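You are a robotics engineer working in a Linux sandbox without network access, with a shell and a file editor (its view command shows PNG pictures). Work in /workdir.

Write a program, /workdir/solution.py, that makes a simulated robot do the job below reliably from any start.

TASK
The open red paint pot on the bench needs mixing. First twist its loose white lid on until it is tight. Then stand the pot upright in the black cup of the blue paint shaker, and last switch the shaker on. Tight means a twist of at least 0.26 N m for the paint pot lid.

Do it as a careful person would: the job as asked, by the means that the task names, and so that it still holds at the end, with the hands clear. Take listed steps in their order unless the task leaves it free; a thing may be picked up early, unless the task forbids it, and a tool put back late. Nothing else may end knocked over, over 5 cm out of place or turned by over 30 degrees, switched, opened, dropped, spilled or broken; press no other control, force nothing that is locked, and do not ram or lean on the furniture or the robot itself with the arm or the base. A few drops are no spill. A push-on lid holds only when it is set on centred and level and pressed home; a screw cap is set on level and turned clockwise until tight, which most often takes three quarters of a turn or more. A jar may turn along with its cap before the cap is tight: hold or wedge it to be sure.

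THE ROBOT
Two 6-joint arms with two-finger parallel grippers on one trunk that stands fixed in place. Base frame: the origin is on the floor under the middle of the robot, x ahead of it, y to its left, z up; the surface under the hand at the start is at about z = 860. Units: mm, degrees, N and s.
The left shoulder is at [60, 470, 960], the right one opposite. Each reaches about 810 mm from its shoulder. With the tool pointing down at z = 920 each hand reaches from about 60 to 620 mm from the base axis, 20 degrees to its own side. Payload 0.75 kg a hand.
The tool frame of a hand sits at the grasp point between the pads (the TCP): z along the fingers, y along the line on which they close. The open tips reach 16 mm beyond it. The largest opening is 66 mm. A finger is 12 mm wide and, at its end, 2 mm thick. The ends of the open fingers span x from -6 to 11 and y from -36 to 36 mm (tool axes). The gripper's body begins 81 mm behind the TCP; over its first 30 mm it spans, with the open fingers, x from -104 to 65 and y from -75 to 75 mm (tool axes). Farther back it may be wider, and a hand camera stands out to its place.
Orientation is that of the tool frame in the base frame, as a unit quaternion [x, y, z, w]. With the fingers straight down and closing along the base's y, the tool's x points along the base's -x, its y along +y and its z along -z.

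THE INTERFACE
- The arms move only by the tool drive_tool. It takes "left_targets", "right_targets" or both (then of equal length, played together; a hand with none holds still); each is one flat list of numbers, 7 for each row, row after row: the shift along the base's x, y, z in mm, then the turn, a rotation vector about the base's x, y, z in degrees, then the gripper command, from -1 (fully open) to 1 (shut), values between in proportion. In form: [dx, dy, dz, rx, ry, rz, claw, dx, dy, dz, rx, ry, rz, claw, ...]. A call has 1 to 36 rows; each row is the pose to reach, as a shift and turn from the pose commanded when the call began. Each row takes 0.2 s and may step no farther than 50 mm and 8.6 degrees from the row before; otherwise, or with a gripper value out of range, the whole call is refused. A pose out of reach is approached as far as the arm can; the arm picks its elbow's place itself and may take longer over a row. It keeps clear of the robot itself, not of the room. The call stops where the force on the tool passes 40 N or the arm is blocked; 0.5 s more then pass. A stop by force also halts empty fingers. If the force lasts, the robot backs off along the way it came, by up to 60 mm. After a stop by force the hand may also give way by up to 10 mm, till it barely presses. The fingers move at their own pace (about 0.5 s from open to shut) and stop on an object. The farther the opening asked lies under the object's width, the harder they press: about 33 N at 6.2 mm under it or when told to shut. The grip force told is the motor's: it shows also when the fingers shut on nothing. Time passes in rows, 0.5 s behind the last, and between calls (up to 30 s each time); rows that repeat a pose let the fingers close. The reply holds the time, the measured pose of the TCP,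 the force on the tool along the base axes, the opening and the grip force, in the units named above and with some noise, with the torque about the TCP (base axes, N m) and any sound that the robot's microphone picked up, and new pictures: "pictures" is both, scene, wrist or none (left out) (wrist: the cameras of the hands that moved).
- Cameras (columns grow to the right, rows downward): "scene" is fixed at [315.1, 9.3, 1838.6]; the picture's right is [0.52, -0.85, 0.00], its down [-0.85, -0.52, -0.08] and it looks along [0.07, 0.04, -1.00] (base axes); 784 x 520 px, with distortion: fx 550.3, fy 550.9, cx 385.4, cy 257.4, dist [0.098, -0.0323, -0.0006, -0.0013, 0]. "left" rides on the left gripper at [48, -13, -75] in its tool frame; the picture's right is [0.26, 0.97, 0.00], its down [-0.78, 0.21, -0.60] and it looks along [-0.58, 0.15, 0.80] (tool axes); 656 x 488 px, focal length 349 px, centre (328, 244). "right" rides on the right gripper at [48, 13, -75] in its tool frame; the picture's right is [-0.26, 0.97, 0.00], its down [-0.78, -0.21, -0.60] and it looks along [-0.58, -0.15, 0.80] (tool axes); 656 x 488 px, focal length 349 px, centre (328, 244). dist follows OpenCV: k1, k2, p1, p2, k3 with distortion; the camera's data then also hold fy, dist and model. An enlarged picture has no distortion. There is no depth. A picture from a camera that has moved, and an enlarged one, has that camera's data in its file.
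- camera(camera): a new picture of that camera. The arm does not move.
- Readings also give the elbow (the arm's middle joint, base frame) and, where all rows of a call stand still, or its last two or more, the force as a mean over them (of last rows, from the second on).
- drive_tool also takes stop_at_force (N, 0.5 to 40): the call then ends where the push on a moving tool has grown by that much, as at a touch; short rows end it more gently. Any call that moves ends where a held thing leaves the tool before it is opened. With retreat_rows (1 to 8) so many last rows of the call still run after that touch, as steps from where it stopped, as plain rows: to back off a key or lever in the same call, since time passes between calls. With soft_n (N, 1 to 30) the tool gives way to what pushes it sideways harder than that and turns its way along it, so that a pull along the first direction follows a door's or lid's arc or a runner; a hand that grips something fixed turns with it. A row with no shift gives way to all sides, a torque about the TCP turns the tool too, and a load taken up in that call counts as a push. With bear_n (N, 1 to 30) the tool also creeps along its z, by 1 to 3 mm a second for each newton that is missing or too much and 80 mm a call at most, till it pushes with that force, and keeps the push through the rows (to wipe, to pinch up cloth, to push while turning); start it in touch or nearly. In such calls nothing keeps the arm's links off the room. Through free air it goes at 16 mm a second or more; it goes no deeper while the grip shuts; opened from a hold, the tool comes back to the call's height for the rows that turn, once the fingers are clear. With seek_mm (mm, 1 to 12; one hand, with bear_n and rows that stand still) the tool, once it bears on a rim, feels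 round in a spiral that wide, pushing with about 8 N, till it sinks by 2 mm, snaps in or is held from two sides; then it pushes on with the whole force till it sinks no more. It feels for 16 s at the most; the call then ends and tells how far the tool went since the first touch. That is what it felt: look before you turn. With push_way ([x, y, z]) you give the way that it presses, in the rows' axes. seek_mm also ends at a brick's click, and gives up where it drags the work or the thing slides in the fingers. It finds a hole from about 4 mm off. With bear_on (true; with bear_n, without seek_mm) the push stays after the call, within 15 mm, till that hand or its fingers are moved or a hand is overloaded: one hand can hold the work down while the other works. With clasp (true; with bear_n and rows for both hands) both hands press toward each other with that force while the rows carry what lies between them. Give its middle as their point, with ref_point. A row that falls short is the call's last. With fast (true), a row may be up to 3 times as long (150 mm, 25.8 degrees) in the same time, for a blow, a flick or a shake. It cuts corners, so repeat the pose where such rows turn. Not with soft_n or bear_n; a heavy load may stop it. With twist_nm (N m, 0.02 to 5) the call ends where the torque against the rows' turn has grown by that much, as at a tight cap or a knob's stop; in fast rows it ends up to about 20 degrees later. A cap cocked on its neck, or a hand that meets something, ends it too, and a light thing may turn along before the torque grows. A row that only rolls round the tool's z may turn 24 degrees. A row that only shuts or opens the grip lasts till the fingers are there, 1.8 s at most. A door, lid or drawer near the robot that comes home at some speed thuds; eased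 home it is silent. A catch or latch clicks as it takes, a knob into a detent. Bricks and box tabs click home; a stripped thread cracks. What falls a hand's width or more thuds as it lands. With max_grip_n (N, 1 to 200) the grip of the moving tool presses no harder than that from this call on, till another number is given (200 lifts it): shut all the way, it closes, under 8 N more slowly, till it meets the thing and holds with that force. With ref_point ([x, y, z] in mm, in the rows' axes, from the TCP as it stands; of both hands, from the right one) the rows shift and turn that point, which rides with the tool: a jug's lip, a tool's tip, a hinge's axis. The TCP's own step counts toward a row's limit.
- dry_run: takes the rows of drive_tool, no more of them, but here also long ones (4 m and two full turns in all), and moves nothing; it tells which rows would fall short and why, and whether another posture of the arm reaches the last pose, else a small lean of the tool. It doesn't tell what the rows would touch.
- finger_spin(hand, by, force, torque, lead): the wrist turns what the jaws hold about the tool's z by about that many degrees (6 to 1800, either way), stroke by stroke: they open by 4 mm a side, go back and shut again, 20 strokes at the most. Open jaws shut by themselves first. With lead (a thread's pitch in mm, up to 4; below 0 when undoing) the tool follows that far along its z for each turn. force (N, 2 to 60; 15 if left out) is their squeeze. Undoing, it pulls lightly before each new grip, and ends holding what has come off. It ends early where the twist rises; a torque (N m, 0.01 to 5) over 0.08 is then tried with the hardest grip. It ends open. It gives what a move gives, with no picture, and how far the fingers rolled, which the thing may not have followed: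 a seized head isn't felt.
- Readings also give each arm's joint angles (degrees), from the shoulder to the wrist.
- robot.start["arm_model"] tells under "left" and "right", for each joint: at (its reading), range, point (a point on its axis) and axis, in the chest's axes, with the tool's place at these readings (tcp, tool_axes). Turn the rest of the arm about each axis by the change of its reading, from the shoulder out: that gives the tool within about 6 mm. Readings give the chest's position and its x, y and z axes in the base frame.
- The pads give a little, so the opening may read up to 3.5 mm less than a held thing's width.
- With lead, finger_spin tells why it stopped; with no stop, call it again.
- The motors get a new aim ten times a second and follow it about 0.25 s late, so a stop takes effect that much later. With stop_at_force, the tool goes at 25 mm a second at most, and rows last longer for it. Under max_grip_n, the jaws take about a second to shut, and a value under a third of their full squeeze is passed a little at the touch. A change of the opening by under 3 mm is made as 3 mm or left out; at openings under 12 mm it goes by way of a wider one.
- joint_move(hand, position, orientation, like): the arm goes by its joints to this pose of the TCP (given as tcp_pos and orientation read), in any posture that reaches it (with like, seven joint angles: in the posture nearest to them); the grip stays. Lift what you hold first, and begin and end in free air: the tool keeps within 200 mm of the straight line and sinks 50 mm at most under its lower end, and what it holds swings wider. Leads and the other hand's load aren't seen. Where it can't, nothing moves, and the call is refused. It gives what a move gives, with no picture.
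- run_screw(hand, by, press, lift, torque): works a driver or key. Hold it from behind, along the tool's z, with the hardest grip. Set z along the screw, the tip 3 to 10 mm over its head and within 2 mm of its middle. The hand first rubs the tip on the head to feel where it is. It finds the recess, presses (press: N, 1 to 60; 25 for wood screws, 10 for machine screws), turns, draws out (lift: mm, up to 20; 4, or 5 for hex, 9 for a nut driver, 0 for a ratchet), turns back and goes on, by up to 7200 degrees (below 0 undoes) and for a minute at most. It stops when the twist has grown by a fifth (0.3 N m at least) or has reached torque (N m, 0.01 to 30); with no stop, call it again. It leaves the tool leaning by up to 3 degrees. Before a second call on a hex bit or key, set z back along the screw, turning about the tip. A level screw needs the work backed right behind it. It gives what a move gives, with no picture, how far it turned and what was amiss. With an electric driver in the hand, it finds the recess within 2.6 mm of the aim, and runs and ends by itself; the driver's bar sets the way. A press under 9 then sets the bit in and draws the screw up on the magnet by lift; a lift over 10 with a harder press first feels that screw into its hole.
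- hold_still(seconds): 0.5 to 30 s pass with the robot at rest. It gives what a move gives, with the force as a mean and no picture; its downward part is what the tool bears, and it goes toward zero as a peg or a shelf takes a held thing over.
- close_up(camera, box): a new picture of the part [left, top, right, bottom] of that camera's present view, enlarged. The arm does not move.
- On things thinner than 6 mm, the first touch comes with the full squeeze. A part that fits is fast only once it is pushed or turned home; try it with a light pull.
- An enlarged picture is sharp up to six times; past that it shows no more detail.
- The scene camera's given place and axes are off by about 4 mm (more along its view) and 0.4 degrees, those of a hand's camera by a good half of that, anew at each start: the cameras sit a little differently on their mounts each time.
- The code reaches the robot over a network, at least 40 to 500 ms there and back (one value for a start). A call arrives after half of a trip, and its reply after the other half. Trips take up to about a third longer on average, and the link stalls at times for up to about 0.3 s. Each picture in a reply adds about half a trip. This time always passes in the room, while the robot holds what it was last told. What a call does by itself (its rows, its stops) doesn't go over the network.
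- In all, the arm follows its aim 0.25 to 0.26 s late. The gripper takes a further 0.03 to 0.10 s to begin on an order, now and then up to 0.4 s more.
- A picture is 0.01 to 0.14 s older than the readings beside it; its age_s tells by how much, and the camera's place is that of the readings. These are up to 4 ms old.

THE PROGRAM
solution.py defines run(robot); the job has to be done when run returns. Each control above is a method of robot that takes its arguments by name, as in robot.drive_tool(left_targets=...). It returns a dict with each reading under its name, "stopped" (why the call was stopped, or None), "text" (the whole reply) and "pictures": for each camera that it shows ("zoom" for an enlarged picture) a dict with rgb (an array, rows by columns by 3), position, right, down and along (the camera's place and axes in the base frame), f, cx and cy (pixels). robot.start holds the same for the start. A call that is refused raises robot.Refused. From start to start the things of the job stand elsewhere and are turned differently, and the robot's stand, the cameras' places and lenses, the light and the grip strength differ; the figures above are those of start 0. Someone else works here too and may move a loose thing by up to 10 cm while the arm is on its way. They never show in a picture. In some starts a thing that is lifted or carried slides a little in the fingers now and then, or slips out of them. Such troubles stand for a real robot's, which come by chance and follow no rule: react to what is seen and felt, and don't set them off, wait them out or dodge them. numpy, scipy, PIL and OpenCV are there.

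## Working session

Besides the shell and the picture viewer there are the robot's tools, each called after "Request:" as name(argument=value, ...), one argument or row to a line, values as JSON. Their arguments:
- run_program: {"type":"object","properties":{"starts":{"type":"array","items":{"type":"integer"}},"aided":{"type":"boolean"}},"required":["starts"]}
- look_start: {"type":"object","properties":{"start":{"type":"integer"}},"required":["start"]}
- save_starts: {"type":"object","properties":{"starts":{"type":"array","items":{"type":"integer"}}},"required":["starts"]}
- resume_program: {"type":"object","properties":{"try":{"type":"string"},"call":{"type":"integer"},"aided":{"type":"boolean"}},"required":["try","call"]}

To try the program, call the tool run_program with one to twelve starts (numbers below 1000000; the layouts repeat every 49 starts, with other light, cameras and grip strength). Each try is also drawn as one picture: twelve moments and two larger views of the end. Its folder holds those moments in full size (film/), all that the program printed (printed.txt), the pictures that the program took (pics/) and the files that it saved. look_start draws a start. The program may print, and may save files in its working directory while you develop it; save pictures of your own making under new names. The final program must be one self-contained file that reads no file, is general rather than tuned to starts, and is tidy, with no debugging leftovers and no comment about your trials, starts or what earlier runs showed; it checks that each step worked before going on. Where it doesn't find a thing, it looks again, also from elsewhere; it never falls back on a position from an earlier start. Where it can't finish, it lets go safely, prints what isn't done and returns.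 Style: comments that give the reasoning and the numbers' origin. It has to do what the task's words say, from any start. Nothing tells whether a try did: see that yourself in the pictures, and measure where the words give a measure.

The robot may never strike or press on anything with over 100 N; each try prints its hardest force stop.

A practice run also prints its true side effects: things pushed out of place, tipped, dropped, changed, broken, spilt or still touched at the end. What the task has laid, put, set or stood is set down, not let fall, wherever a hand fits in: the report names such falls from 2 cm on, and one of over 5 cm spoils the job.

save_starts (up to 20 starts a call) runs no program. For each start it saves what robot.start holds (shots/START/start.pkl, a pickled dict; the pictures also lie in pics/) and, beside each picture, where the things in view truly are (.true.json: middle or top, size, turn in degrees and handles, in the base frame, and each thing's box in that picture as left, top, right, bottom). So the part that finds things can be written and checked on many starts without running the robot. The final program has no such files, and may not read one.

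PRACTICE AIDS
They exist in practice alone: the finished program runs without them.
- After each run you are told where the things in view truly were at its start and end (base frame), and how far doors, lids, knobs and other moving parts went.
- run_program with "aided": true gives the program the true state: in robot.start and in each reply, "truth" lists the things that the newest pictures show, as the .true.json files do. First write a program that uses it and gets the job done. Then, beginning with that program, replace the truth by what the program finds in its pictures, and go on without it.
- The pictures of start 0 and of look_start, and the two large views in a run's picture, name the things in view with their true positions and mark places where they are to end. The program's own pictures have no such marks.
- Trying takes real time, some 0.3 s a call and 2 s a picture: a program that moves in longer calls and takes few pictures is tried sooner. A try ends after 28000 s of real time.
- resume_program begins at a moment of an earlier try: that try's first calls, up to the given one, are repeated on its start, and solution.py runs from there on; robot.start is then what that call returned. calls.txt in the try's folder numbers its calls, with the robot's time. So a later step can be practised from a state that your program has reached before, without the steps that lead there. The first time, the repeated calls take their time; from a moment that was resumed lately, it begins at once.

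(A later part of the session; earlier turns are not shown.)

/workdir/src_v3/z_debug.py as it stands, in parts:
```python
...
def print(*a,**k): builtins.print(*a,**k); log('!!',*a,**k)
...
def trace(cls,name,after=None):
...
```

Request:
run_program(
  starts=[10,31,25,1,9,3,6,7],
  aided=true,
)

```text
start 10: the program ran to its end; ended at 364 s after 248 calls; force stops 0; side effects: none; picture: runs/047_start10/film.png
truly, at the start (base frame, mm): paint pot middle [428.0, 97.0, 882.0], turned 63.0 degrees; paint shaker cup seat top [608.0, 30.0, 930.0], turned -90.0 degrees; paint shaker mode switch middle [530.0, 2.0, 887.0], turned to -0.0 degrees (shut 0.0, open 40.0); unpainted cat figure middle [350.0, -120.0, 892.0], turned -80.0 degrees; unpainted owl figure middle [380.0, 300.0, 894.0], turned -90.0 degrees; paint pot lid middle [365.0, -179.0, 903.0], turned -60.0 degrees; paint pot lid middle [430.0, -89.0, 903.0], turned -85.0 degrees; paint pot middle [365.0, -179.0, 882.0], turned -60.0 degrees; paint pot middle [430.0, -89.0, 882.0], turned -85.0 degrees; paint pot lid middle [450.0, 200.0, 866.0], turned 180.0 degrees; ultrasonic cleaner start key middle [546.0, 195.0, 902.0], slid to -0.0 (shut 0.0, open 3.0); plinth middle [370.0, 450.0, 871.0], turned -90.0 degrees; bench drill feed lever middle [551.0, 464.0, 1182.0], turned to -0.0 degrees (shut 0.0, open 60.0); paint shaker cup middle [608.0, 30.0, 933.0], slid to -0.0 (shut 0.0, open 4.0); paint shaker middle [600.0, 30.0, 890.0], turned -90.0 degrees; plinth middle [370.0, 530.0, 871.0], turned -90.0 degrees
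truly, at the end (base frame, mm): paint pot middle [605.0, 26.0, 952.0], turned 104.0 degrees; paint shaker cup seat top [608.0, 28.0, 930.0], turned -90.0 degrees; paint shaker mode switch middle [529.0, 2.0, 899.0], turned to 39.9 degrees (shut 0.0, open 40.0); paint pot lid middle [365.0, -179.0, 903.0], turned -60.0 degrees; unpainted cat figure middle [350.0, -120.0, 892.0], turned -80.0 degrees; paint pot middle [365.0, -179.0, 882.0], turned -60.0 degrees; paint pot lid middle [430.0, -89.0, 903.0], turned -85.0 degrees; paint pot middle [430.0, -89.0, 882.0], turned -85.0 degrees; bench drill power switch middle [535.0, 520.0, 1094.0], turned to -0.0 degrees (shut 0.0, open 40.0); bench drill feed lever middle [551.0, 464.0, 1182.0], turned to -0.0 degrees (shut 0.0, open 60.0); plinth middle [370.0, 450.0, 871.0], turned -90.0 degrees; plinth middle [370.0, 530.0, 871.0], turned -90.0 degrees; unpainted owl figure middle [380.0, 300.0, 894.0], turned -90.0 degrees; bench drill quill middle [580.0, 520.0, 1027.0], slid to 0.0 (shut 0.0, open 56.0); bench drill chuck middle [580.0, 520.0, 992.0], turned to -0.0 degrees (shut 0.0, open 360.0); filament spool middle [380.0, 685.0, 883.0], turned -40.0 degrees
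truly, parts that move: paint shaker mode switch turns from 0 (shut) to 40 (open) degrees: -0 at the start, -0 to 40 on the way, 39.9 at the end; ultrasonic cleaner start key slides from 0 (shut) to 3 (open) mm: -0 at the start, -0 to -0 on the way, -0 at the end; bench drill feed lever turns from 0 (shut) to 60 (open) degrees: -0 at the start, -0 to -0 on the way, -0 at the end; paint shaker cup slides from 0 (shut) to 4 (open) mm: -0 at the start, -0 to 0.1 on the way, -0 at the end; spray booth fan switch turns from 0 (shut) to 40 (open) degrees: -0 at the start, -0 to -0 on the way, -0 at the end; bench drill quill slides from 0 (shut) to 56 (open) mm: 0 at the start, 0 to 0 on the way, 0 at the end; bench drill chuck turns from 0 (shut) to 360 (open) degrees: -0 at the start, -0 to -0 on the way, -0 at the end; spray booth turntable turns from 0 (shut) to 360 (open) degrees: 0 at the start, 0 to 0 on the way, 0 at the end
FAULT lean30
Done: the lid is tight, the pot stands in the cup and the shaker runs.

start 31: the program ran to its end; ended at 350 s after 237 calls; force stops 0; side effects: none; picture: runs/047_start31/film.png
truly, at the start (base frame, mm): paint pot middle [549.0, 180.0, 882.0], turned 70.0 degrees; paint shaker cup seat top [658.0, 30.0, 930.0], turned -90.0 degrees; paint shaker mode switch middle [580.0, 2.0, 887.0], turned to -0.0 degrees (shut 0.0, open 40.0); unpainted cat figure middle [400.0, -120.0, 892.0], turned -80.0 degrees; unpainted owl figure middle [430.0, 300.0, 894.0], turned -90.0 degrees; paint pot lid middle [464.0, -10.0, 903.0], turned -60.0 degrees; paint pot middle [464.0, -10.0, 882.0], turned -60.0 degrees; paint pot lid middle [500.0, 200.0, 866.0], turned 180.0 degrees; paint pot lid middle [529.0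, 80.0, 903.0], turned -85.0 degrees; paint pot middle [529.0, 80.0, 882.0], turned -85.0 degrees; ultrasonic cleaner start key middle [596.0, 195.0, 902.0], slid to -0.0 (shut 0.0, open 3.0); plinth middle [420.0, 450.0, 871.0], turned -90.0 degrees; paint shaker cup middle [658.0, 30.0, 933.0], slid to -0.0 (shut 0.0, open 4.0); paint shaker middle [650.0, 30.0, 890.0], turned -90.0 degrees; cleaner tank middle [715.0, 250.0, 955.0], turned -180.0 degrees; plinth middle [420.0, 530.0, 871.0], turned -90.0 degrees
truly, at the end (base frame, mm): paint pot middle [655.0, 29.0, 952.0], turned 83.0 degrees; paint shaker cup seat top [658.0, 32.0, 930.0], turned -90.0 degrees; paint shaker mode switch middle [579.0, 2.0, 899.0], turned to 39.9 degrees (shut 0.0, open 40.0); unpainted cat figure middle [400.0, -120.0, 892.0], turned -80.0 degrees; paint pot lid middle [464.0, -10.0, 903.0], turned -60.0 degrees; bench drill power switch middle [585.0, 520.0, 1094.0], turned to -0.0 degrees (shut 0.0, open 40.0); paint pot middle [464.0, -10.0, 882.0], turned -60.0 degrees; plinth middle [420.0, 450.0, 871.0], turned -90.0 degrees; plinth middle [420.0, 530.0, 871.0], turned -90.0 degrees; unpainted owl figure middle [430.0, 300.0, 894.0], turned -90.0 degrees; filament spool middle [430.0, 685.0, 883.0], turned -40.0 degrees; bench drill quill middle [630.0, 520.0, 1027.0], slid to 0.0 (shut 0.0, open 56.0); bench drill chuck middle [630.0, 520.0, 992.0], turned to -0.0 degrees (shut 0.0, open 360.0); paint pot lid middle [529.0, 80.0, 903.0], turned -85.0 degrees; paint pot middle [529.0, 80.0, 882.0], turned -85.0 degrees
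truly, parts that move: paint shaker mode switch turns from 0 (shut) to 40 (open) degrees: -0 at the start, -0 to 40 on the way, 39.9 at the end; ultrasonic cleaner start key slides from 0 (shut) to 3 (open) mm: -0 at the start, -0 to -0 on the way, -0 at the end; paint shaker cup slides from 0 (shut) to 4 (open) mm: -0 at the start, -0 to -0 on the way, 0 at the end; spray booth turntable turns from 0 (shut) to 360 (open) degrees: 0 at the start, 0 to 0 on the way, 0 at the end; paint shaker shaft slides from -3 (shut) to 3 (open) mm: 0 at the start, -2.8 to 1.2 on the way, -2.8 at the end; spray booth fan switch turns from 0 (shut) to 40 (open) degrees: -0 at the start, -0 to -0 on the way, -0 at the end; bench drill quill slides from 0 (shut) to 56 (open) mm: 0 at the start, 0 to 0 on the way, 0 at the end; bench drill chuck turns from 0 (shut) to 360 (open) degrees: -0 at the start, -0 to -0 on the way, -0 at the end
FAULT lean30
Done: the lid is tight, the pot stands in the cup and the shaker runs.

start 25: the program ran to its end; ended at 652 s after 422 calls; force stops 0; side effects: none; picture: runs/047_start25/film.png
truly, at the start (base frame, mm): paint pot middle [503.0, 133.0, 882.0], turned -18.0 degrees; paint shaker cup seat top [658.0, 30.0, 930.0], turned -90.0 degrees; paint shaker mode switch middle [580.0, 2.0, 887.0], turned to -0.0 degrees (shut 0.0, open 40.0); paint pot lid middle [415.0, -58.0, 903.0], turned -60.0 degrees; unpainted cat figure middle [400.0, -120.0, 892.0], turned -80.0 degrees; paint pot middle [415.0, -58.0, 882.0], turned -60.0 degrees; unpainted owl figure middle [430.0, 300.0, 894.0], turned -90.0 degrees; paint pot lid middle [480.0, 32.0, 903.0], turned -85.0 degrees; paint pot lid middle [500.0, 200.0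, 866.0], turned 180.0 degrees; paint pot middle [480.0, 32.0, 882.0], turned -85.0 degrees; ultrasonic cleaner start key middle [596.0, 195.0, 902.0], slid to -0.0 (shut 0.0, open 3.0); plinth middle [420.0, 450.0, 871.0], turned -90.0 degrees; bench drill feed lever middle [601.0, 464.0, 1182.0], turned to -0.0 degrees (shut 0.0, open 60.0); paint shaker cup middle [658.0, 30.0, 933.0], slid to -0.0 (shut 0.0, open 4.0); paint shaker middle [650.0, 30.0, 890.0], turned -90.0 degrees; plinth middle [420.0, 530.0, 871.0], turned -90.0 degrees
truly, at the end (base frame, mm): paint pot middle [658.0, 26.0, 952.0], turned -10.0 degrees; paint shaker cup seat top [658.0, 28.0, 930.0], turned -90.0 degrees; paint shaker mode switch middle [579.0, 2.0, 899.0], turned to 39.9 degrees (shut 0.0, open 40.0); unpainted cat figure middle [400.0, -120.0, 892.0], turned -80.0 degrees; paint pot lid middle [415.0, -58.0, 903.0], turned -60.0 degrees; paint pot middle [415.0, -58.0, 882.0], turned -60.0 degrees; bench drill power switch middle [585.0, 520.0, 1094.0], turned to -0.0 degrees (shut 0.0, open 40.0); bench drill feed lever middle [601.0, 464.0, 1182.0], turned to -0.0 degrees (shut 0.0, open 60.0); plinth middle [420.0, 450.0, 871.0], turned -90.0 degrees; plinth middle [420.0, 530.0, 871.0], turned -90.0 degrees; paint pot lid middle [480.0, 32.0, 903.0], turned -85.0 degrees; unpainted owl figure middle [430.0, 300.0, 894.0], turned -90.0 degrees; paint pot middle [480.0, 32.0, 882.0], turned -85.0 degrees; filament spool middle [430.0, 685.0, 883.0], turned -40.0 degrees; bench drill quill middle [630.0, 520.0, 1027.0], slid to 0.0 (shut 0.0, open 56.0); spray booth turntable middle [610.0, -311.0, 880.0], turned to 0.0 degrees (shut 0.0, open 360.0)
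truly, parts that move: paint shaker mode switch turns from 0 (shut) to 40 (open) degrees: -0 at the start, -0 to 40 on the way, 39.9 at the end; ultrasonic cleaner start key slides from 0 (shut) to 3 (open) mm: -0 at the start, -0 to -0 on the way, -0 at the end; bench drill feed lever turns from 0 (shut) to 60 (open) degrees: -0 at the start, -0 to -0 on the way, -0 at the end; paint shaker cup slides from 0 (shut) to 4 (open) mm: -0 at the start, -0 to 0.1 on the way, 0 at the end; spray booth fan switch turns from 0 (shut) to 40 (open) degrees: -0 at the start, -0 to -0 on the way, -0 at the end; bench drill quill slides from 0 (shut) to 56 (open) mm: 0 at the start, 0 to 0 on the way, 0 at the end; bench drill chuck turns from 0 (shut) to 360 (open) degrees: -0 at the start, -0 to -0 on the way, -0 at the end; spray booth turntable turns from 0 (shut) to 360 (open) degrees: 0 at the start, 0 to 0 on the way, 0 at the end
FAULT lean30
Trouble: stopped in row 4 (left hand): the held thing left the tool; the commanded pose is now the measured one.
Trouble: stopped in row 3 (left hand): the held thing left the tool; the commanded pose is now the measured one.
Done: the lid is tight, the pot stands in the cup and the shaker runs.

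start 1: the program ran to its end; ended at 399 s after 289 calls; force stops 0; side effects: none; picture: runs/047_start1/film.png
truly, at the start (base frame, mm): paint pot middle [453.0, 355.0, 882.0], turned 159.0 degrees; paint shaker cup seat top [608.0, 30.0, 930.0], turned -90.0 degrees; paint shaker mode switch middle [530.0, 2.0, 887.0], turned to -0.0 degrees (shut 0.0, open 40.0); unpainted owl figure middle [380.0, 300.0, 894.0], turned -90.0 degrees; paint pot lid middle [365.0, 186.0, 903.0], turned -60.0 degrees; paint pot lid middle [430.0, 276.0, 903.0], turned -85.0 degrees; paint pot middle [365.0, 186.0, 882.0], turned -60.0 degrees; paint pot middle [430.0, 276.0, 882.0], turned -85.0 degrees; paint pot lid middle [450.0, 200.0, 866.0], turned 180.0 degrees; spray booth fan switch middle [435.0, -495.0, 896.0], turned to -0.0 degrees (shut 0.0, open 40.0); plinth middle [370.0, 450.0, 871.0], turned -90.0 degrees; sponge middle [350.0, -580.0, 876.0]; bench drill feed lever middle [551.0, 464.0, 1182.0], turned to -0.0 degrees (shut 0.0, open 60.0); ultrasonic cleaner start key middle [546.0, 195.0, 902.0], slid to -0.0 (shut 0.0, open 3.0); bench drill power switch middle [535.0, 520.0, 1094.0], turned to -0.0 degrees (shut 0.0, open 40.0); plinth middle [370.0, 530.0, 871.0], turned -90.0 degrees
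truly, at the end (base frame, mm): paint pot middle [609.0, 29.0, 952.0], turned -56.0 degrees; paint shaker cup seat top [608.0, 27.0, 930.0], turned -90.0 degrees; paint shaker mode switch middle [530.0, 2.0, 899.0], turned to 39.8 degrees (shut 0.0, open 40.0); unpainted cat figure middle [350.0, -120.0, 892.0], turned -80.0 degrees; bench drill feed lever middle [551.0, 464.0, 1182.0], turned to -0.0 degrees (shut 0.0, open 60.0); bench drill power switch middle [535.0, 520.0, 1094.0], turned to -0.0 degrees (shut 0.0, open 40.0); plinth middle [370.0, 450.0, 871.0], turned -90.0 degrees; plinth middle [370.0, 530.0, 871.0], turned -90.0 degrees; unpainted owl figure middle [380.0, 300.0, 894.0], turned -90.0 degrees; bench drill quill middle [580.0, 520.0, 1027.0], slid to 0.0 (shut 0.0, open 56.0); bench drill chuck middle [580.0, 520.0, 992.0], turned to -0.0 degrees (shut 0.0, open 360.0); paint pot lid middle [430.0, 276.0, 903.0], turned -85.0 degrees; filament spool middle [380.0, 685.0, 883.0], turned -40.0 degrees; spray booth fan switch middle [435.0, -495.0, 896.0], turned to -0.0 degrees (shut 0.0, open 40.0); paint pot middle [430.0, 276.0, 882.0], turned -85.0 degrees; paint pot lid middle [365.0, 186.0, 903.0], turned -60.0 degrees
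truly, parts that move: paint shaker mode switch turns from 0 (shut) to 40 (open) degrees: -0 at the start, -0 to 39.8 on the way, 39.8 at the end; spray booth fan switch turns from 0 (shut) to 40 (open) degrees: -0 at the start, -0 to -0 on the way, -0 at the end; bench drill feed lever turns from 0 (shut) to 60 (open) degrees: -0 at the start, -0 to -0 on the way, -0 at the end; ultrasonic cleaner start key slides from 0 (shut) to 3 (open) mm: -0 at the start, -0 to -0 on the way, -0 at the end; bench drill power switch turns from 0 (shut) to 40 (open) degrees: -0 at the start, -0 to -0 on the way, -0 at the end; bench drill quill slides from 0 (shut) to 56 (open) mm: 0 at the start, 0 to 0 on the way, 0 at the end; bench drill chuck turns from 0 (shut) to 360 (open) degrees: -0 at the start, -0 to -0 on the way, -0 at the end; bench drill bit slides from 0 (shut) to 14 (open) mm: -0 at the start, -0 to -0 on the way, -0 at the end
FAULT lid_low
Trouble: injected slip.
Done: the lid is tight, the pot stands in the cup and the shaker runs.

start 9: the program ran to its end; ended at 1383 s after 892 calls; force stops 0; side effects: paint on the floor; picture: runs/047_start9/film.png
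truly, at the start (base frame, mm): paint pot middle [300.0, 243.0, 882.0], turned -34.0 degrees; paint shaker cup seat top [608.0, -20.0, 930.0], turned -90.0 degrees; paint shaker mode switch middle [530.0, -48.0, 887.0], turned to -0.0 degrees (shut 0.0, open 40.0); bench drill feed lever middle [551.0, 414.0, 1182.0], turned to -0.0 degrees (shut 0.0, open 60.0); unpainted owl figure middle [380.0, 250.0, 894.0], turned -90.0 degrees; spray booth fan switch middle [435.0, -545.0, 896.0], turned to -0.0 degrees (shut 0.0, open 40.0); sponge middle [350.0, -630.0, 876.0]; plinth middle [370.0, 400.0, 871.0], turned -90.0 degrees; paint pot lid middle [450.0, 150.0, 866.0], turned 180.0 degrees; bench drill quill middle [580.0, 470.0, 1027.0], slid to 0.0 (shut 0.0, open 56.0); plinth middle [370.0, 480.0, 871.0], turned -90.0 degrees; paint pot lid middle [397.0, 30.0, 903.0], turned -85.0 degrees; bench drill chuck middle [580.0, 470.0, 992.0], turned to -0.0 degrees (shut 0.0, open 360.0); ultrasonic cleaner start key middle [546.0, 145.0, 902.0], slid to -0.0 (shut 0.0, open 3.0); bench drill bit middle [580.0, 470.0, 962.0], slid to -0.0 (shut 0.0, open 14.0); spray booth turntable middle [560.0, -361.0, 880.0], turned to 0.0 degrees (shut 0.0, open 360.0)
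truly, at the end (base frame, mm): paint pot middle [-48.0, 263.0, 16.0], turned -90.0 degrees; paint shaker cup seat top [608.0, -20.0, 930.0], turned -90.0 degrees; paint shaker mode switch middle [530.0, -48.0, 887.0], turned to -0.0 degrees (shut 0.0, open 40.0); unpainted cat figure middle [350.0, -170.0, 892.0], turned -80.0 degrees; paint pot lid middle [332.0, -60.0, 903.0], turned -60.0 degrees; paint pot middle [332.0, -60.0, 882.0], turned -60.0 degrees; bench drill power switch middle [535.0, 470.0, 1094.0], turned to -0.0 degrees (shut 0.0, open 40.0); plinth middle [370.0, 480.0, 871.0], turned -90.0 degrees; plinth middle [370.0, 400.0, 871.0], turned -90.0 degrees; paint pot lid middle [397.0, 30.0, 903.0], turned -85.0 degrees; paint pot middle [397.0, 30.0, 882.0], turned -85.0 degrees; filament spool middle [380.0, 635.0, 883.0], turned -40.0 degrees; bench drill quill middle [580.0, 470.0, 1027.0], slid to 0.0 (shut 0.0, open 56.0); unpainted owl figure middle [380.0, 250.0, 894.0], turned -90.0 degrees; bench drill chuck middle [580.0, 470.0, 992.0], turned to -0.0 degrees (shut 0.0, open 360.0); spray booth turntable middle [560.0, -361.0, 880.0], turned to 0.0 degrees (shut 0.0, open 360.0)
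truly, parts that move: paint shaker mode switch turns from 0 (shut) to 40 (open) degrees: -0 at the start, -0 to -0 on the way, -0 at the end; bench drill feed lever turns from 0 (shut) to 60 (open) degrees: -0 at the start, -0 to -0 on the way, -0 at the end; spray booth fan switch turns from 0 (shut) to 40 (open) degrees: -0 at the start, -0 to -0 on the way, -0 at the end; bench drill quill slides from 0 (shut) to 56 (open) mm: 0 at the start, 0 to 0 on the way, 0 at the end; bench drill chuck turns from 0 (shut) to 360 (open) degrees: -0 at the start, -0 to -0 on the way, -0 at the end; ultrasonic cleaner start key slides from 0 (shut) to 3 (open) mm: -0 at the start, -0 to -0 on the way, -0 at the end; bench drill bit slides from 0 (shut) to 14 (open) mm: -0 at the start, -0 to -0 on the way, -0 at the end; spray booth turntable turns from 0 (shut) to 360 (open) degrees: 0 at the start, 0 to 0 on the way, 0 at the end
FAULT lid_high
Trouble: injected slip.
Trouble: the lid didn't go on the pot.
Trouble: the lid didn't go on the pot.
Trouble: the lid didn't go on the pot.
Trouble: the lid didn't go on the pot.
Trouble: the lid isn't to be seen.
Trouble: the lid isn't to be seen.
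Trouble: the lid isn't to be seen.
Trouble: the lid isn't to be seen.
Trouble: the lid isn't to be seen.
Trouble: the lid isn't to be seen.
Trouble: the lid isn't to be seen.
Not done: tightening the lid, standing the pot in the cup, switching on

start 3: the program ran to its end; ended at 387 s after 279 calls; force stops 0; side effects: none; picture: runs/047_start3/film.png
truly, at the start (base frame, mm): paint pot middle [412.0, 218.0, 882.0], turned -71.0 degrees; paint shaker cup seat top [658.0, 80.0, 930.0], turned -90.0 degrees; paint shaker mode switch middle [580.0, 52.0, 887.0], turned to -0.0 degrees (shut 0.0, open 40.0); unpainted cat figure middle [400.0, -70.0, 892.0], turned -80.0 degrees; paint pot lid middle [415.0, 107.0, 903.0], turned -60.0 degrees; unpainted owl figure middle [430.0, 350.0, 894.0], turned -90.0 degrees; paint pot middle [415.0, 107.0, 882.0], turned -60.0 degrees; paint pot lid middle [480.0, 197.0, 903.0], turned -85.0 degrees; paint pot middle [480.0, 197.0, 882.0], turned -85.0 degrees; paint pot lid middle [500.0, 250.0, 866.0], turned 180.0 degrees; plinth middle [420.0, 500.0, 871.0], turned -90.0 degrees; ultrasonic cleaner start key middle [596.0, 245.0, 902.0], slid to -0.0 (shut 0.0, open 3.0); plinth middle [420.0, 580.0, 871.0], turned -90.0 degrees; paint shaker cup middle [658.0, 80.0, 933.0], slid to -0.0 (shut 0.0, open 4.0); paint shaker middle [650.0, 80.0, 890.0], turned -90.0 degrees
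truly, at the end (base frame, mm): paint pot middle [658.0, 83.0, 952.0], turned -63.0 degrees; paint shaker cup seat top [658.0, 80.0, 930.0], turned -90.0 degrees; paint shaker mode switch middle [579.0, 53.0, 899.0], turned to 39.9 degrees (shut 0.0, open 40.0); unpainted cat figure middle [400.0, -70.0, 892.0], turned -80.0 degrees; bench drill feed lever middle [601.0, 514.0, 1182.0], turned to -0.0 degrees (shut 0.0, open 60.0); unpainted owl figure middle [430.0, 350.0, 894.0], turned -90.0 degrees; plinth middle [420.0, 500.0, 871.0], turned -90.0 degrees; bench drill power switch middle [585.0, 570.0, 1094.0], turned to -0.0 degrees (shut 0.0, open 40.0); plinth middle [420.0, 580.0, 871.0], turned -90.0 degrees; paint pot lid middle [415.0, 107.0, 903.0], turned -60.0 degrees; spray booth turntable middle [610.0, -261.0, 880.0], turned to 0.0 degrees (shut 0.0, open 360.0); paint pot middle [415.0, 107.0, 882.0], turned -60.0 degrees; bench drill quill middle [630.0, 570.0, 1027.0], slid to 0.0 (shut 0.0, open 56.0); bench drill chuck middle [630.0, 570.0, 992.0], turned to -0.0 degrees (shut 0.0, open 360.0); filament spool middle [430.0, 735.0, 883.0], turned -40.0 degrees
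truly, parts that move: paint shaker mode switch turns from 0 (shut) to 40 (open) degrees: -0 at the start, -0 to 40 on the way, 39.9 at the end; ultrasonic cleaner start key slides from 0 (shut) to 3 (open) mm: -0 at the start, -0 to -0 on the way, -0 at the end; paint shaker cup slides from 0 (shut) to 4 (open) mm: -0 at the start, -0 to 0.1 on the way, 0 at the end; spray booth turntable turns from 0 (shut) to 360 (open) degrees: 0 at the start, 0 to 0 on the way, 0 at the end; paint shaker shaft slides from -3 (shut) to 3 (open) mm: 0 at the start, -2.9 to 2.8 on the way, 2.8 at the end; figure bench second top drawer slides from 0 (shut) to 400 (open) mm: 0 at the start, 0 to 0 on the way, 0 at the end; spray booth fan switch turns from 0 (shut) to 40 (open) degrees: -0 at the start, -0 to -0 on the way, -0 at the end; bench drill quill slides from 0 (shut) to 56 (open) mm: 0 at the start, 0 to 0 on the way, 0 at the end
FAULT pot_low
Trouble: injected slip.
Done: the lid is tight, the pot stands in the cup and the shaker runs.

start 6: the program ran to its end; ended at 849 s after 403 calls; force stops 0; side effects: none; picture: runs/047_start6/film.png
truly, at the start (base frame, mm): paint pot middle [327.0, 215.0, 882.0], turned -146.0 degrees; paint shaker cup seat top [608.0, -20.0, 930.0], turned -90.0 degrees; paint shaker mode switch middle [530.0, -48.0, 887.0], turned to -0.0 degrees (shut 0.0, open 40.0); paint pot lid middle [365.0, 13.0, 903.0], turned -60.0 degrees; paint pot middle [365.0, 13.0, 882.0], turned -60.0 degrees; unpainted cat figure middle [350.0, -170.0, 892.0], turned -80.0 degrees; unpainted owl figure middle [380.0, 250.0, 894.0], turned -90.0 degrees; paint pot lid middle [430.0, 103.0, 903.0], turned -85.0 degrees; paint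 pot middle [430.0, 103.0, 882.0], turned -85.0 degrees; bench drill feed lever middle [551.0, 414.0, 1182.0], turned to -0.0 degrees (shut 0.0, open 60.0); paint pot lid middle [450.0, 150.0, 866.0], turned 180.0 degrees; plinth middle [370.0, 400.0, 871.0], turned -90.0 degrees; bench drill power switch middle [535.0, 470.0, 1094.0], turned to -0.0 degrees (shut 0.0, open 40.0); paint shaker cup middle [608.0, -20.0, 933.0], slid to -0.0 (shut 0.0, open 4.0); ultrasonic cleaner start key middle [546.0, 145.0, 902.0], slid to -0.0 (shut 0.0, open 3.0); paint shaker middle [600.0, -20.0, 890.0], turned -90.0 degrees
truly, at the end (base frame, mm): paint pot middle [339.0, 253.0, 876.0], turned 165.0 degrees; paint shaker cup seat top [608.0, -20.0, 930.0], turned -90.0 degrees; paint shaker mode switch middle [530.0, -48.0, 887.0], turned to -0.0 degrees (shut 0.0, open 40.0); unpainted cat figure middle [350.0, -170.0, 892.0], turned -80.0 degrees; bench drill power switch middle [535.0, 470.0, 1094.0], turned to -0.0 degrees (shut 0.0, open 40.0); paint pot lid middle [365.0, 13.0, 903.0], turned -60.0 degrees; bench drill feed lever middle [551.0, 414.0, 1182.0], turned to -0.0 degrees (shut 0.0, open 60.0); paint pot middle [365.0, 13.0, 882.0], turned -60.0 degrees; plinth middle [370.0, 480.0, 871.0], turned -90.0 degrees; plinth middle [370.0, 400.0, 871.0], turned -90.0 degrees; bench drill quill middle [580.0, 470.0, 1027.0], slid to 0.0 (shut 0.0, open 56.0); filament spool middle [380.0, 635.0, 883.0], turned -40.0 degrees; paint pot lid middle [345.0, 275.0, 876.0], turned -15.0 degrees; unpainted owl figure middle [380.0, 250.0, 894.0], turned -90.0 degrees; bench drill chuck middle [580.0, 470.0, 992.0], turned to -0.0 degrees (shut 0.0, open 360.0); spray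 booth turntable middle [560.0, -361.0, 880.0], turned to 0.0 degrees (shut 0.0, open 360.0)
truly, parts that move: paint shaker mode switch turns from 0 (shut) to 40 (open) degrees: -0 at the start, -0 to -0 on the way, -0 at the end; bench drill feed lever turns from 0 (shut) to 60 (open) degrees: -0 at the start, -0 to -0 on the way, -0 at the end; bench drill power switch turns from 0 (shut) to 40 (open) degrees: -0 at the start, -0 to -0 on the way, -0 at the end; paint shaker cup slides from 0 (shut) to 4 (open) mm: -0 at the start, -0 to -0 on the way, -0 at the end; ultrasonic cleaner start key slides from 0 (shut) to 3 (open) mm: -0 at the start, -0 to -0 on the way, -0 at the end; bench drill quill slides from 0 (shut) to 56 (open) mm: 0 at the start, 0 to 0 on the way, 0 at the end; bench drill chuck turns from 0 (shut) to 360 (open) degrees: -0 at the start, -0 to -0 on the way, -0 at the end; bench drill bit slides from 0 (shut) to 14 (open) mm: -0 at the start, -0 to -0 on the way, -0 at the end
FAULT pot_low
Trouble: injected slip.
Trouble: the lid isn't to be seen.
Trouble: the lid isn't to be seen.
Trouble: the lid isn't to be seen.
Trouble: the lid isn't to be seen.
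Trouble: the lid isn't to be seen.
Trouble: the lid isn't to be seen.
Trouble: the lid isn't to be seen.
Trouble: the lid isn't to be seen.
Trouble: the lid isn't to be seen.
Trouble: the lid isn't to be seen.
Trouble: the lid isn't to be seen.
Not done: tightening the lid, standing the pot in the cup, switching on

start 7: the program ran to its end; ended at 819 s after 457 calls; force stops 0; side effects: paint on the floor; paint/cap on the floor; picture: runs/047_start7/film.png
truly, at the start (base frame, mm): paint pot middle [381.0, 144.0, 882.0], turned -100.0 degrees; paint shaker cup seat top [608.0, 30.0, 930.0], turned -90.0 degrees; paint shaker mode switch middle [530.0, 2.0, 887.0], turned to -0.0 degrees (shut 0.0, open 40.0); unpainted owl figure middle [380.0, 300.0, 894.0], turned -90.0 degrees; unpainted cat figure middle [350.0, -120.0, 892.0], turned -80.0 degrees; paint pot lid middle [365.0, 58.0, 903.0], turned -60.0 degrees; paint pot lid middle [430.0, 148.0, 903.0], turned -85.0 degrees; paint pot middle [365.0, 58.0, 882.0], turned -60.0 degrees; paint pot middle [430.0, 148.0, 882.0], turned -85.0 degrees; paint pot lid middle [450.0, 200.0, 866.0], turned 180.0 degrees; plinth middle [370.0, 450.0, 871.0], turned -90.0 degrees; bench drill feed lever middle [551.0, 464.0, 1182.0], turned to -0.0 degrees (shut 0.0, open 60.0); ultrasonic cleaner start key middle [546.0, 195.0, 902.0], slid to -0.0 (shut 0.0, open 3.0); plinth middle [370.0, 530.0, 871.0], turned -90.0 degrees; bench drill quill middle [580.0, 520.0, 1027.0], slid to 0.0 (shut 0.0, open 56.0); paint shaker cup middle [608.0, 30.0, 933.0], slid to -0.0 (shut 0.0, open 4.0)
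truly, at the end (base frame, mm): paint shaker cup seat top [608.0, 30.0, 930.0], turned -90.0 degrees; paint shaker mode switch middle [530.0, 2.0, 887.0], turned to -0.0 degrees (shut 0.0, open 40.0); unpainted cat figure middle [350.0, -120.0, 892.0], turned -80.0 degrees; bench drill power switch middle [535.0, 520.0, 1094.0], turned to -0.0 degrees (shut 0.0, open 40.0); bench drill feed lever middle [551.0, 464.0, 1182.0], turned to -0.0 degrees (shut 0.0, open 60.0); plinth middle [370.0, 450.0, 871.0], turned -90.0 degrees; plinth middle [370.0, 530.0, 871.0], turned -90.0 degrees; paint pot lid middle [365.0, 58.0, 903.0], turned -60.0 degrees; unpainted owl figure middle [380.0, 300.0, 894.0], turned -90.0 degrees; paint pot middle [365.0, 58.0, 882.0], turned -60.0 degrees; bench drill quill middle [580.0, 520.0, 1027.0], slid to 0.0 (shut 0.0, open 56.0); spray booth turntable middle [560.0, -311.0, 880.0], turned to 0.0 degrees (shut 0.0, open 360.0); bench drill chuck middle [580.0, 520.0, 992.0], turned to -0.0 degrees (shut 0.0, open 360.0); filament spool middle [380.0, 685.0, 883.0], turned -40.0 degrees; bench drill middle [620.0, 520.0, 1010.0], turned -90.0 degrees; paint pot lid middle [430.0, 148.0, 903.0], turned -85.0 degrees
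truly, parts that move: paint shaker mode switch turns from 0 (shut) to 40 (open) degrees: -0 at the start, -0 to -0 on the way, -0 at the end; bench drill feed lever turns from 0 (shut) to 60 (open) degrees: -0 at the start, -0 to -0 on the way, -0 at the end; ultrasonic cleaner start key slides from 0 (shut) to 3 (open) mm: -0 at the start, -0 to -0 on the way, -0 at the end; bench drill quill slides from 0 (shut) to 56 (open) mm: 0 at the start, 0 to 0 on the way, 0 at the end; paint shaker cup slides from 0 (shut) to 4 (open) mm: -0 at the start, -0 to -0 on the way, -0 at the end; bench drill chuck turns from 0 (shut) to 360 (open) degrees: -0 at the start, -0 to -0 on the way, -0 at the end; spray booth turntable turns from 0 (shut) to 360 (open) degrees: 0 at the start, 0 to 0 on the way, 0 at the end; paint shaker shaft slides from -3 (shut) to 3 (open) mm: 0 at the start, 0 to 0 on the way, 0 at the end
FAULT pot_cup
Trouble: injected slip.
Trouble: the lid isn't to be seen.
Trouble: the lid isn't to be seen.
Trouble: the lid isn't to be seen.
Trouble: the lid isn't to be seen.
Trouble: the lid isn't to be seen.
Trouble: the lid isn't to be seen.
Trouble: the lid isn't to be seen.
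Trouble: the lid isn't to be seen.
Trouble: the lid isn't to be seen.
Trouble: the lid isn't to be seen.
Trouble: the lid isn't to be seen.
Not done: standing the pot in the cup, switching on
```

```bash
cd /workdir && python3 rep.py 047_start25 047_start9 047_start10 047_start31 | cut -c1-900; grep -B14 -A8 "Trouble" runs/047_start25/trace.txt | cut -c1-260
```

```text
== 047_start10

 !! FAULT lean30 SURVEY0 
 PICK15 lookl(0.40_1.6)_STALE sink6.0/15 touch0.5 gl28.6 START_41 {217 dz35 t0} sink5.1/13 {276 dz23 t1} mouth=0.35 
 TO_MEE63 HOLD_B66 gr29.7 T[.04 .07 -.05] REGRIP81 sink-0.3/12 gl28.3 T[.03 .05 .10 .07 .11 .11 .05 .02 .06 .08 .07 .08 .05 .04 .09 .07 .03 .07 .30 .36 .48 .00 .03 .02] REGRIP128 {117 dz22 t1} sink0.3/9 gl28.6 T[.49] REGRIP149 sink-0.4/10 gl28.6 
 STAND_168 cd-0.7,-0.3 cd0.9,0. fd-0.4,-0.4 sink-0.0/17 SURVEY195 cd-0.1,0.1 SWITCH214 settle7 gl11.8 ['heard: click'] SURVEY234 
 !! Done: the lid is tight, the pot stands in the cup and the shaker runs.
== 047_start25

 !! FAULT lean30 SURVEY0 
 PICK15 lookl(0.39_1.3)_STALE sink9.6/14 touch-6.1 gl28.4 START_40 {132 dz36 t0} sink6.0/17 {193 dz23 t2} mouth=0.39 
 TO_MEE66 HOLD_B69 net=0.64 gr29.5 T[.06 .08 .11] REGRIP88 sink-0.7/6 gl28.3 T[.08 .05 .13 .14 .16 .09 .15 .17 .11 .09 .09 .13 .01 .04 .09 .05 .06 .10 .28 .41 .09 .09 .06] REGRIP129 {26 dz21 t1} sink-1.7/9 gl28.3 T[.19 .34 .24 .14 -.03 .05 .08 .06] REGRIP155 sink0.2/9 gl28.4 T[.23 .25 .18 .32 .09] ['stopped in row 4 (left hand): the held thing left the tool; the comm 
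 !! Trouble: stopped in row 4 (left hand): the held thing left the tool; the commanded pose is now the measured REGRIP181 {27 dz21 t9} {27 dz21 t9} sink-0.7/7 gl28.3 {27 dz21 t9} sink38.4/11 SURVEY218 T[.04] lookl(0.59_2.6)_STALE 
 PICK236 sink0.2/10 gl28.3 lookl(0.42_1.3)_STALE 
 TO_MEE254 HOLD_B257 net=0.63 gr29.2 T[.11 .05 .04] REGRIP276 sink-0.6/7 gl28.4 T[.44] REGRIP295 sink-0.2/10 gl28.8 
 STAND_314 {30 dz21 t1} cd-0.9,-0.1 cd-0.,0.2 fd-0.9,1.9 sink-1.1/15 SURVEY338 SWITCH357 gl12.4 ['heard: click', 'stopped in row 3 (left hand): the held thing left th 
 !! Trouble: stopped in row 3 (left hand): the held thing left the tool; the commanded pose is now the measured SURVEY372 SWITCH391 gl12.4 ['heard: click'] SURVEY407 
 !! Done: the lid is tight, the pot stands in the cup and the shaker runs.
== 047_start31

 !! FAULT lean30 SURVEY0 
 PICK15 sink8.2/13 touch-3.6 gl28.5 net=0.63 START_39 {213 dz35 t0} net=0.51 sink5.7/15 {273 dz24 t2} lookl(0.34_1.8)_STALE mouth=0.22 
 TO_MEE62 HOLD_B65 gr30.4 T[.09 -.01 .01] REGRIP79 sink0.0/10 gl28.3 T[.05 .05 .05 .08 .11 .16 .14 .12 .10 .13 .18 .07 .13 .09 .11 .12 .11 .03 .06 .20 .29 .32 .39 .05 .07 .04] REGRIP126 {112 dz21 t1} sink-1.2/9 gl28.3 T[.40] REGRIP146 sink-1.8/5 gl28.5 
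 STAND_161 cd-0.6,0.4 cd-1.6,0.1 fd-1.2,0.2 sink-1.7/17 SURVEY188 cd-0.2,0.1 SWITCH207 gl12.6 ['heard: click'] SURVEY223 
 !! Done: the lid is tight, the pot stands in the cup and the shaker runs.
== 047_start9

 !! FAULT lid_high SURVEY0 
 PICK15 sink7.4/13 touch-0.2 gl28.4 gl0.0 
 !! Trouble: injected slip. SURVEY40 T[.05] 
 PICK52 sink6.9/11 touch0.3 gl28.6 START_75 {168 dz37 t0} sink9.6/18 START_99 sink9.6/15 START_119 sink9.4/20 START_145 sink9.9/10 START_161 sink9.8/15 
 !! Trouble: the lid didn't go on the pot. sink0.4/19 SURVEY205 T[.06] 
 PICK217 sink7.6/12 touch-0.4 gl28.6 START_240 sink9.4/17 START_263 sink9.2/19 START_287 sink9.2/11 START_303 sink9.5/13 START_321 sink9.2/20 
 !! Trouble: the lid didn't go on the pot. sink0.5/20 SURVEY371 T[-.01] 
 PICK383 sink7.2/13 touch-0.1 gl28.6 START_405 sink8.9/14 START_425 sink9.9/17 START_447 sink9.2/12 START_465 sink9.7/11 START_481 sink9.6/15 
 !! Trouble: the lid didn't go on the pot. sink0.6/22 SURVEY528 T[.08] 
 PICK540 sink7.2/14 touch0. gl28.6 START_563 sink9.5/13 START_582 sink9.7/11 START_598 sink8.6/20 START_623 sink9.4/15 ['heard: thud'] mouth=0.2 SURVEY643 
 !! Trouble: the lid didn't go on the pot. sink0.3/17 SURVEY685 T[.06] lid=0.29 lid=0.56 lid=0.39 
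 !! Trouble: the lid isn't to be seen. SURVEY715 lid=0.29 lid=0.57 lid=0.37 
 !! Trouble: the lid isn't to be seen. SURVEY744 lid=0.24 lid=0.59 lid=0.35 
 !! Trouble: the lid isn't to be seen. SURVEY773 lid=0.25 lid=0.57 lid=0.38 
 !! Trouble: the lid isn't to be seen. SURVEY802 lid=0.24 lid=0.54 lid=0.36 
 !! Trouble: the lid isn't to be seen. SURVEY831 lid=0.28 lid=0.55 lid=0.38 
 !! Trouble: the lid isn't to be seen. SURVEY860 lid=0.24 lid=0.57 lid=0.33 
 !! Trouble: the lid isn't to be seen. 
 !! Not done: tightening the lid, standing the pot in the cup, switching on
        truth [('pot', [347.0, 136.0, 1071.0], 10.0, 1), ('pot lid', [346.0, 137.0, 1092.0], -16.0, 1)]
      fit net_score [ 342.9  137.2 1096.1] d [ 0.2 -0.2 -1.2] 0.98
        truth [('pot', [347.0, 136.0, 1071.0], 10.0, 1), ('pot lid', [346.0, 137.0, 1093.0], -16.0, 1)]
      fit net_score [ 343.9  136.9 1095.5] d [ 0.8 -0.1 -0.8] 0.97
    sink left -1.7 n=9 miss [ 0.7 -0.5]
    grip left 28.3 F 26.8 at [ 343.5  137.3 1107.6]
(47 0.19)(43 0.34)(38 0.24)(34 0.14)(22 -0.03)(54 0.05)(52 0.08)(50 0.06)> regrip 155 t=253 [ 0.   0.  13.5]
        truth [('pot', [348.0, 136.0, 1072.0], 10.0, 0), ('pot lid', [348.0, 136.0, 1093.0], -17.0, 0)]
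      fit net_score [ 345.   135.8 1096.4] d [-0.2 -0.3  0.6] 0.99
        truth [('pot', [348.0, 136.0, 1072.0], 10.0, 0), ('pot lid', [348.0, 136.0, 1093.0], -17.0, 0)]
      fit net_score [ 344.7  136.1 1095.9] d [ 0.   0.1 -0.6] 0.97
    sink left 0.2 n=9 miss [ 0.3 -0.3]
    grip left 28.4 F 26.7 at [ 344.5  136.4 1111.6]
(46 0.23)(43 0.25)(38 0.18)(34 0.32)(29 0.09)  [178 drive_tool] ['stopped in row 4 (left hand): the held thing left the tool; the commanded pose is now the measured one']
!! Trouble: stopped in row 4 (left hand): the held thing left the tool; the commanded pose is now the measured one.
> regrip 181 t=293 [ 0.   0.  13.5]
        truth [('pot', [358.0, 129.0, 1071.0], 10.0, 9), ('pot lid', [358.0, 126.0, 1092.0], -17.0, 9)]
      fit net_score [ 354.6  125.9 1095.7] d [-0.3 -5.3 -0.5] 0.97
        truth [('pot', [358.0, 129.0, 1071.0], 10.0, 9), ('pot lid', [358.0, 126.0, 1092.0], -17.0, 9)]
      fit net_score [ 355.2  126.4 1094.8] d [ 0.6  0.4 -1. ] 0.94
    sink left -0.7 n=7 miss [ 0.3 -0.4]
    grip left 28.3 F 27.0 at [ 354.9  126.4 1109. ]
> release_body 195 t=313
--
    look 361 left (0.72 1.0)  at [534.7  28.8 950.6] shift [ 3.8  4.1 -1.4] tilt [ 0.1  0.1 -0. ] w 33.8
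      sw [556.5  14.3 913.8] F [ 0.5 -0.2  2.8] w 33.8 elbow 54
        truth []
    look 363 left (0.55 1.2)  at [556.3  14.1 914. ] shift [ 3.7  4.1 -1.2] tilt [-0.1  0.3 -0.2] w 33.8
      sw [571.6   8.2 895.9] F [-14.2  15.2  -0.7] w 33.8 elbow 48
      sw [572.4   8.9 895.9] F [-2.3  2.6  2.5] w 12.4 elbow 48
    grip left 12.4 F 9.1 at [572.4   8.9 895.9]
      sw [572.1   9.1 896.8] F [-13.9  15.4  -3.1] w 12.4 elbow 47
      sw [571.3   9.  897.5] F [-7.   9.9 -5.2] w 12.2 elbow 47
      sw [570.4   9.1 901.8] F [-12.1  12.6  -5.7] w 12.1 elbow 46
      sw [570.4   9.1 905.2] F [-14.2  13.7  -6.2] w 11.9 elbow 45
  [370 drive_tool] ['heard: click', 'stopped in row 3 (left hand): the held thing left the tool; the commanded pose is now the measured one']
      sw [572.5   9.  914.7] F [-7.8  8.2 -2.6] w 0.0 elbow 44
      sw [572.4   8.8 914.8] F [-7.7  7.  -2.5] w 34.0 elbow 44
!! Trouble: stopped in row 3 (left hand): the held thing left the tool; the commanded pose is now the measured one.
> survey 372 t=596
      fit cup_score [656.8  33.4 937. ] d [-0.1  0.2  0. ] 0.96
    find_shaker yaw 0.1
> switch_on 391 t=604
        truth []
    look 395 left (0.70 1.0)  at [533.9  27.4 947.3] shift [ 4.4  4.4 -1.4] tilt [ 0.1  0.2 -0. ] w 34.0
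      sw [556.9  17.  915.5] F [-15.   16.9  -2.3] w 34.0 elbow 54
        truth []
```

```bash
cd /workdir && python3 - <<'E'
import glob,re,numpy as np
F=[];rows=[]
for d in sorted(glob.glob('runs/03[5-9]*')+glob.glob('runs/04[02]*')):
    try: t=open(d+'/trace.txt').read()
    except: continue
    f=[float(x) for x in re.findall(r'grip left 2\S+ F (\S+)',t)]
    if f: F.append((np.median(f),d[5:]))
    ev=[]
    for m in re.finditer(r'fit (?:net_)?score \[.*?\] d \[(.*?)\] (\S+)\n\s+see_lid',t):
        dd=np.array([float(v) for v in m.group(1).split()])
        if np.linalg.norm(dd)>2.2: ev.append((t[:m.start()].split('> ')[-1].split()[0],dd.tolist(),m.group(2)))
    if ev: print(d[5:],ev)
F.sort(); print(len(F),[(round(a,1),b) for a,b in F[:10]],F[-1])
print(np.round([a for a,_ in F]))
E
grep -H "touched" runs/0{3[6-9],4[027]}_start{25,31,14,21,19,123,119,10}/trace.txt 2>/dev/null | cut -c1-100
```

```text
035_start14 [('to_meeting', [0.0, -0.2, -2.5], '0.92')]
038_start38 [('start_thread', [0.1, 0.2, 2.5], '0.9')]
63 [(np.float64(19.9), '039_start34'), (np.float64(20.1), '038_start38'), (np.float64(20.6), '037_start13'), (np.float64(20.8), '040_start110'), (np.float64(20.9), '039_start45'), (np.float64(20.9), '042_start114'), (np.float64(21.0), '038_start30'), (np.float64(21.0), '039_start43'), (np.float64(22.0), '040_start107'), (np.float64(22.0), '042_start113')] (np.float64(33.25), '038_start35')
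[20. 20. 21. 21. 21. 21. 21. 21. 22. 22. 23. 24. 24. 24. 25. 26. 27. 27.
 28. 28. 28. 29. 30. 30. 31. 31. 31. 32. 32. 32. 33. 33. 33. 33. 33. 33.
 33. 33. 33. 33. 33. 33. 33. 33. 33. 33. 33. 33. 33. 33. 33. 33. 33. 33.
 33. 33. 33. 33. 33. 33. 33. 33. 33.]
runs/037_start14/trace.txt:    touched [ 0.  -0.  -0.1]
runs/047_start25/trace.txt:    touched [ 3.1 -0.9 -6.1]
runs/047_start31/trace.txt:    touched [ 1.8 -0.5 -3.6]
runs/042_start123/trace.txt:    touched [ 1.  -0.3 -1.9]
runs/042_start119/trace.txt:    touched [-0.2  0.1  0.4]
runs/047_start10/trace.txt:    touched [-0.2  0.1  0.5]
```

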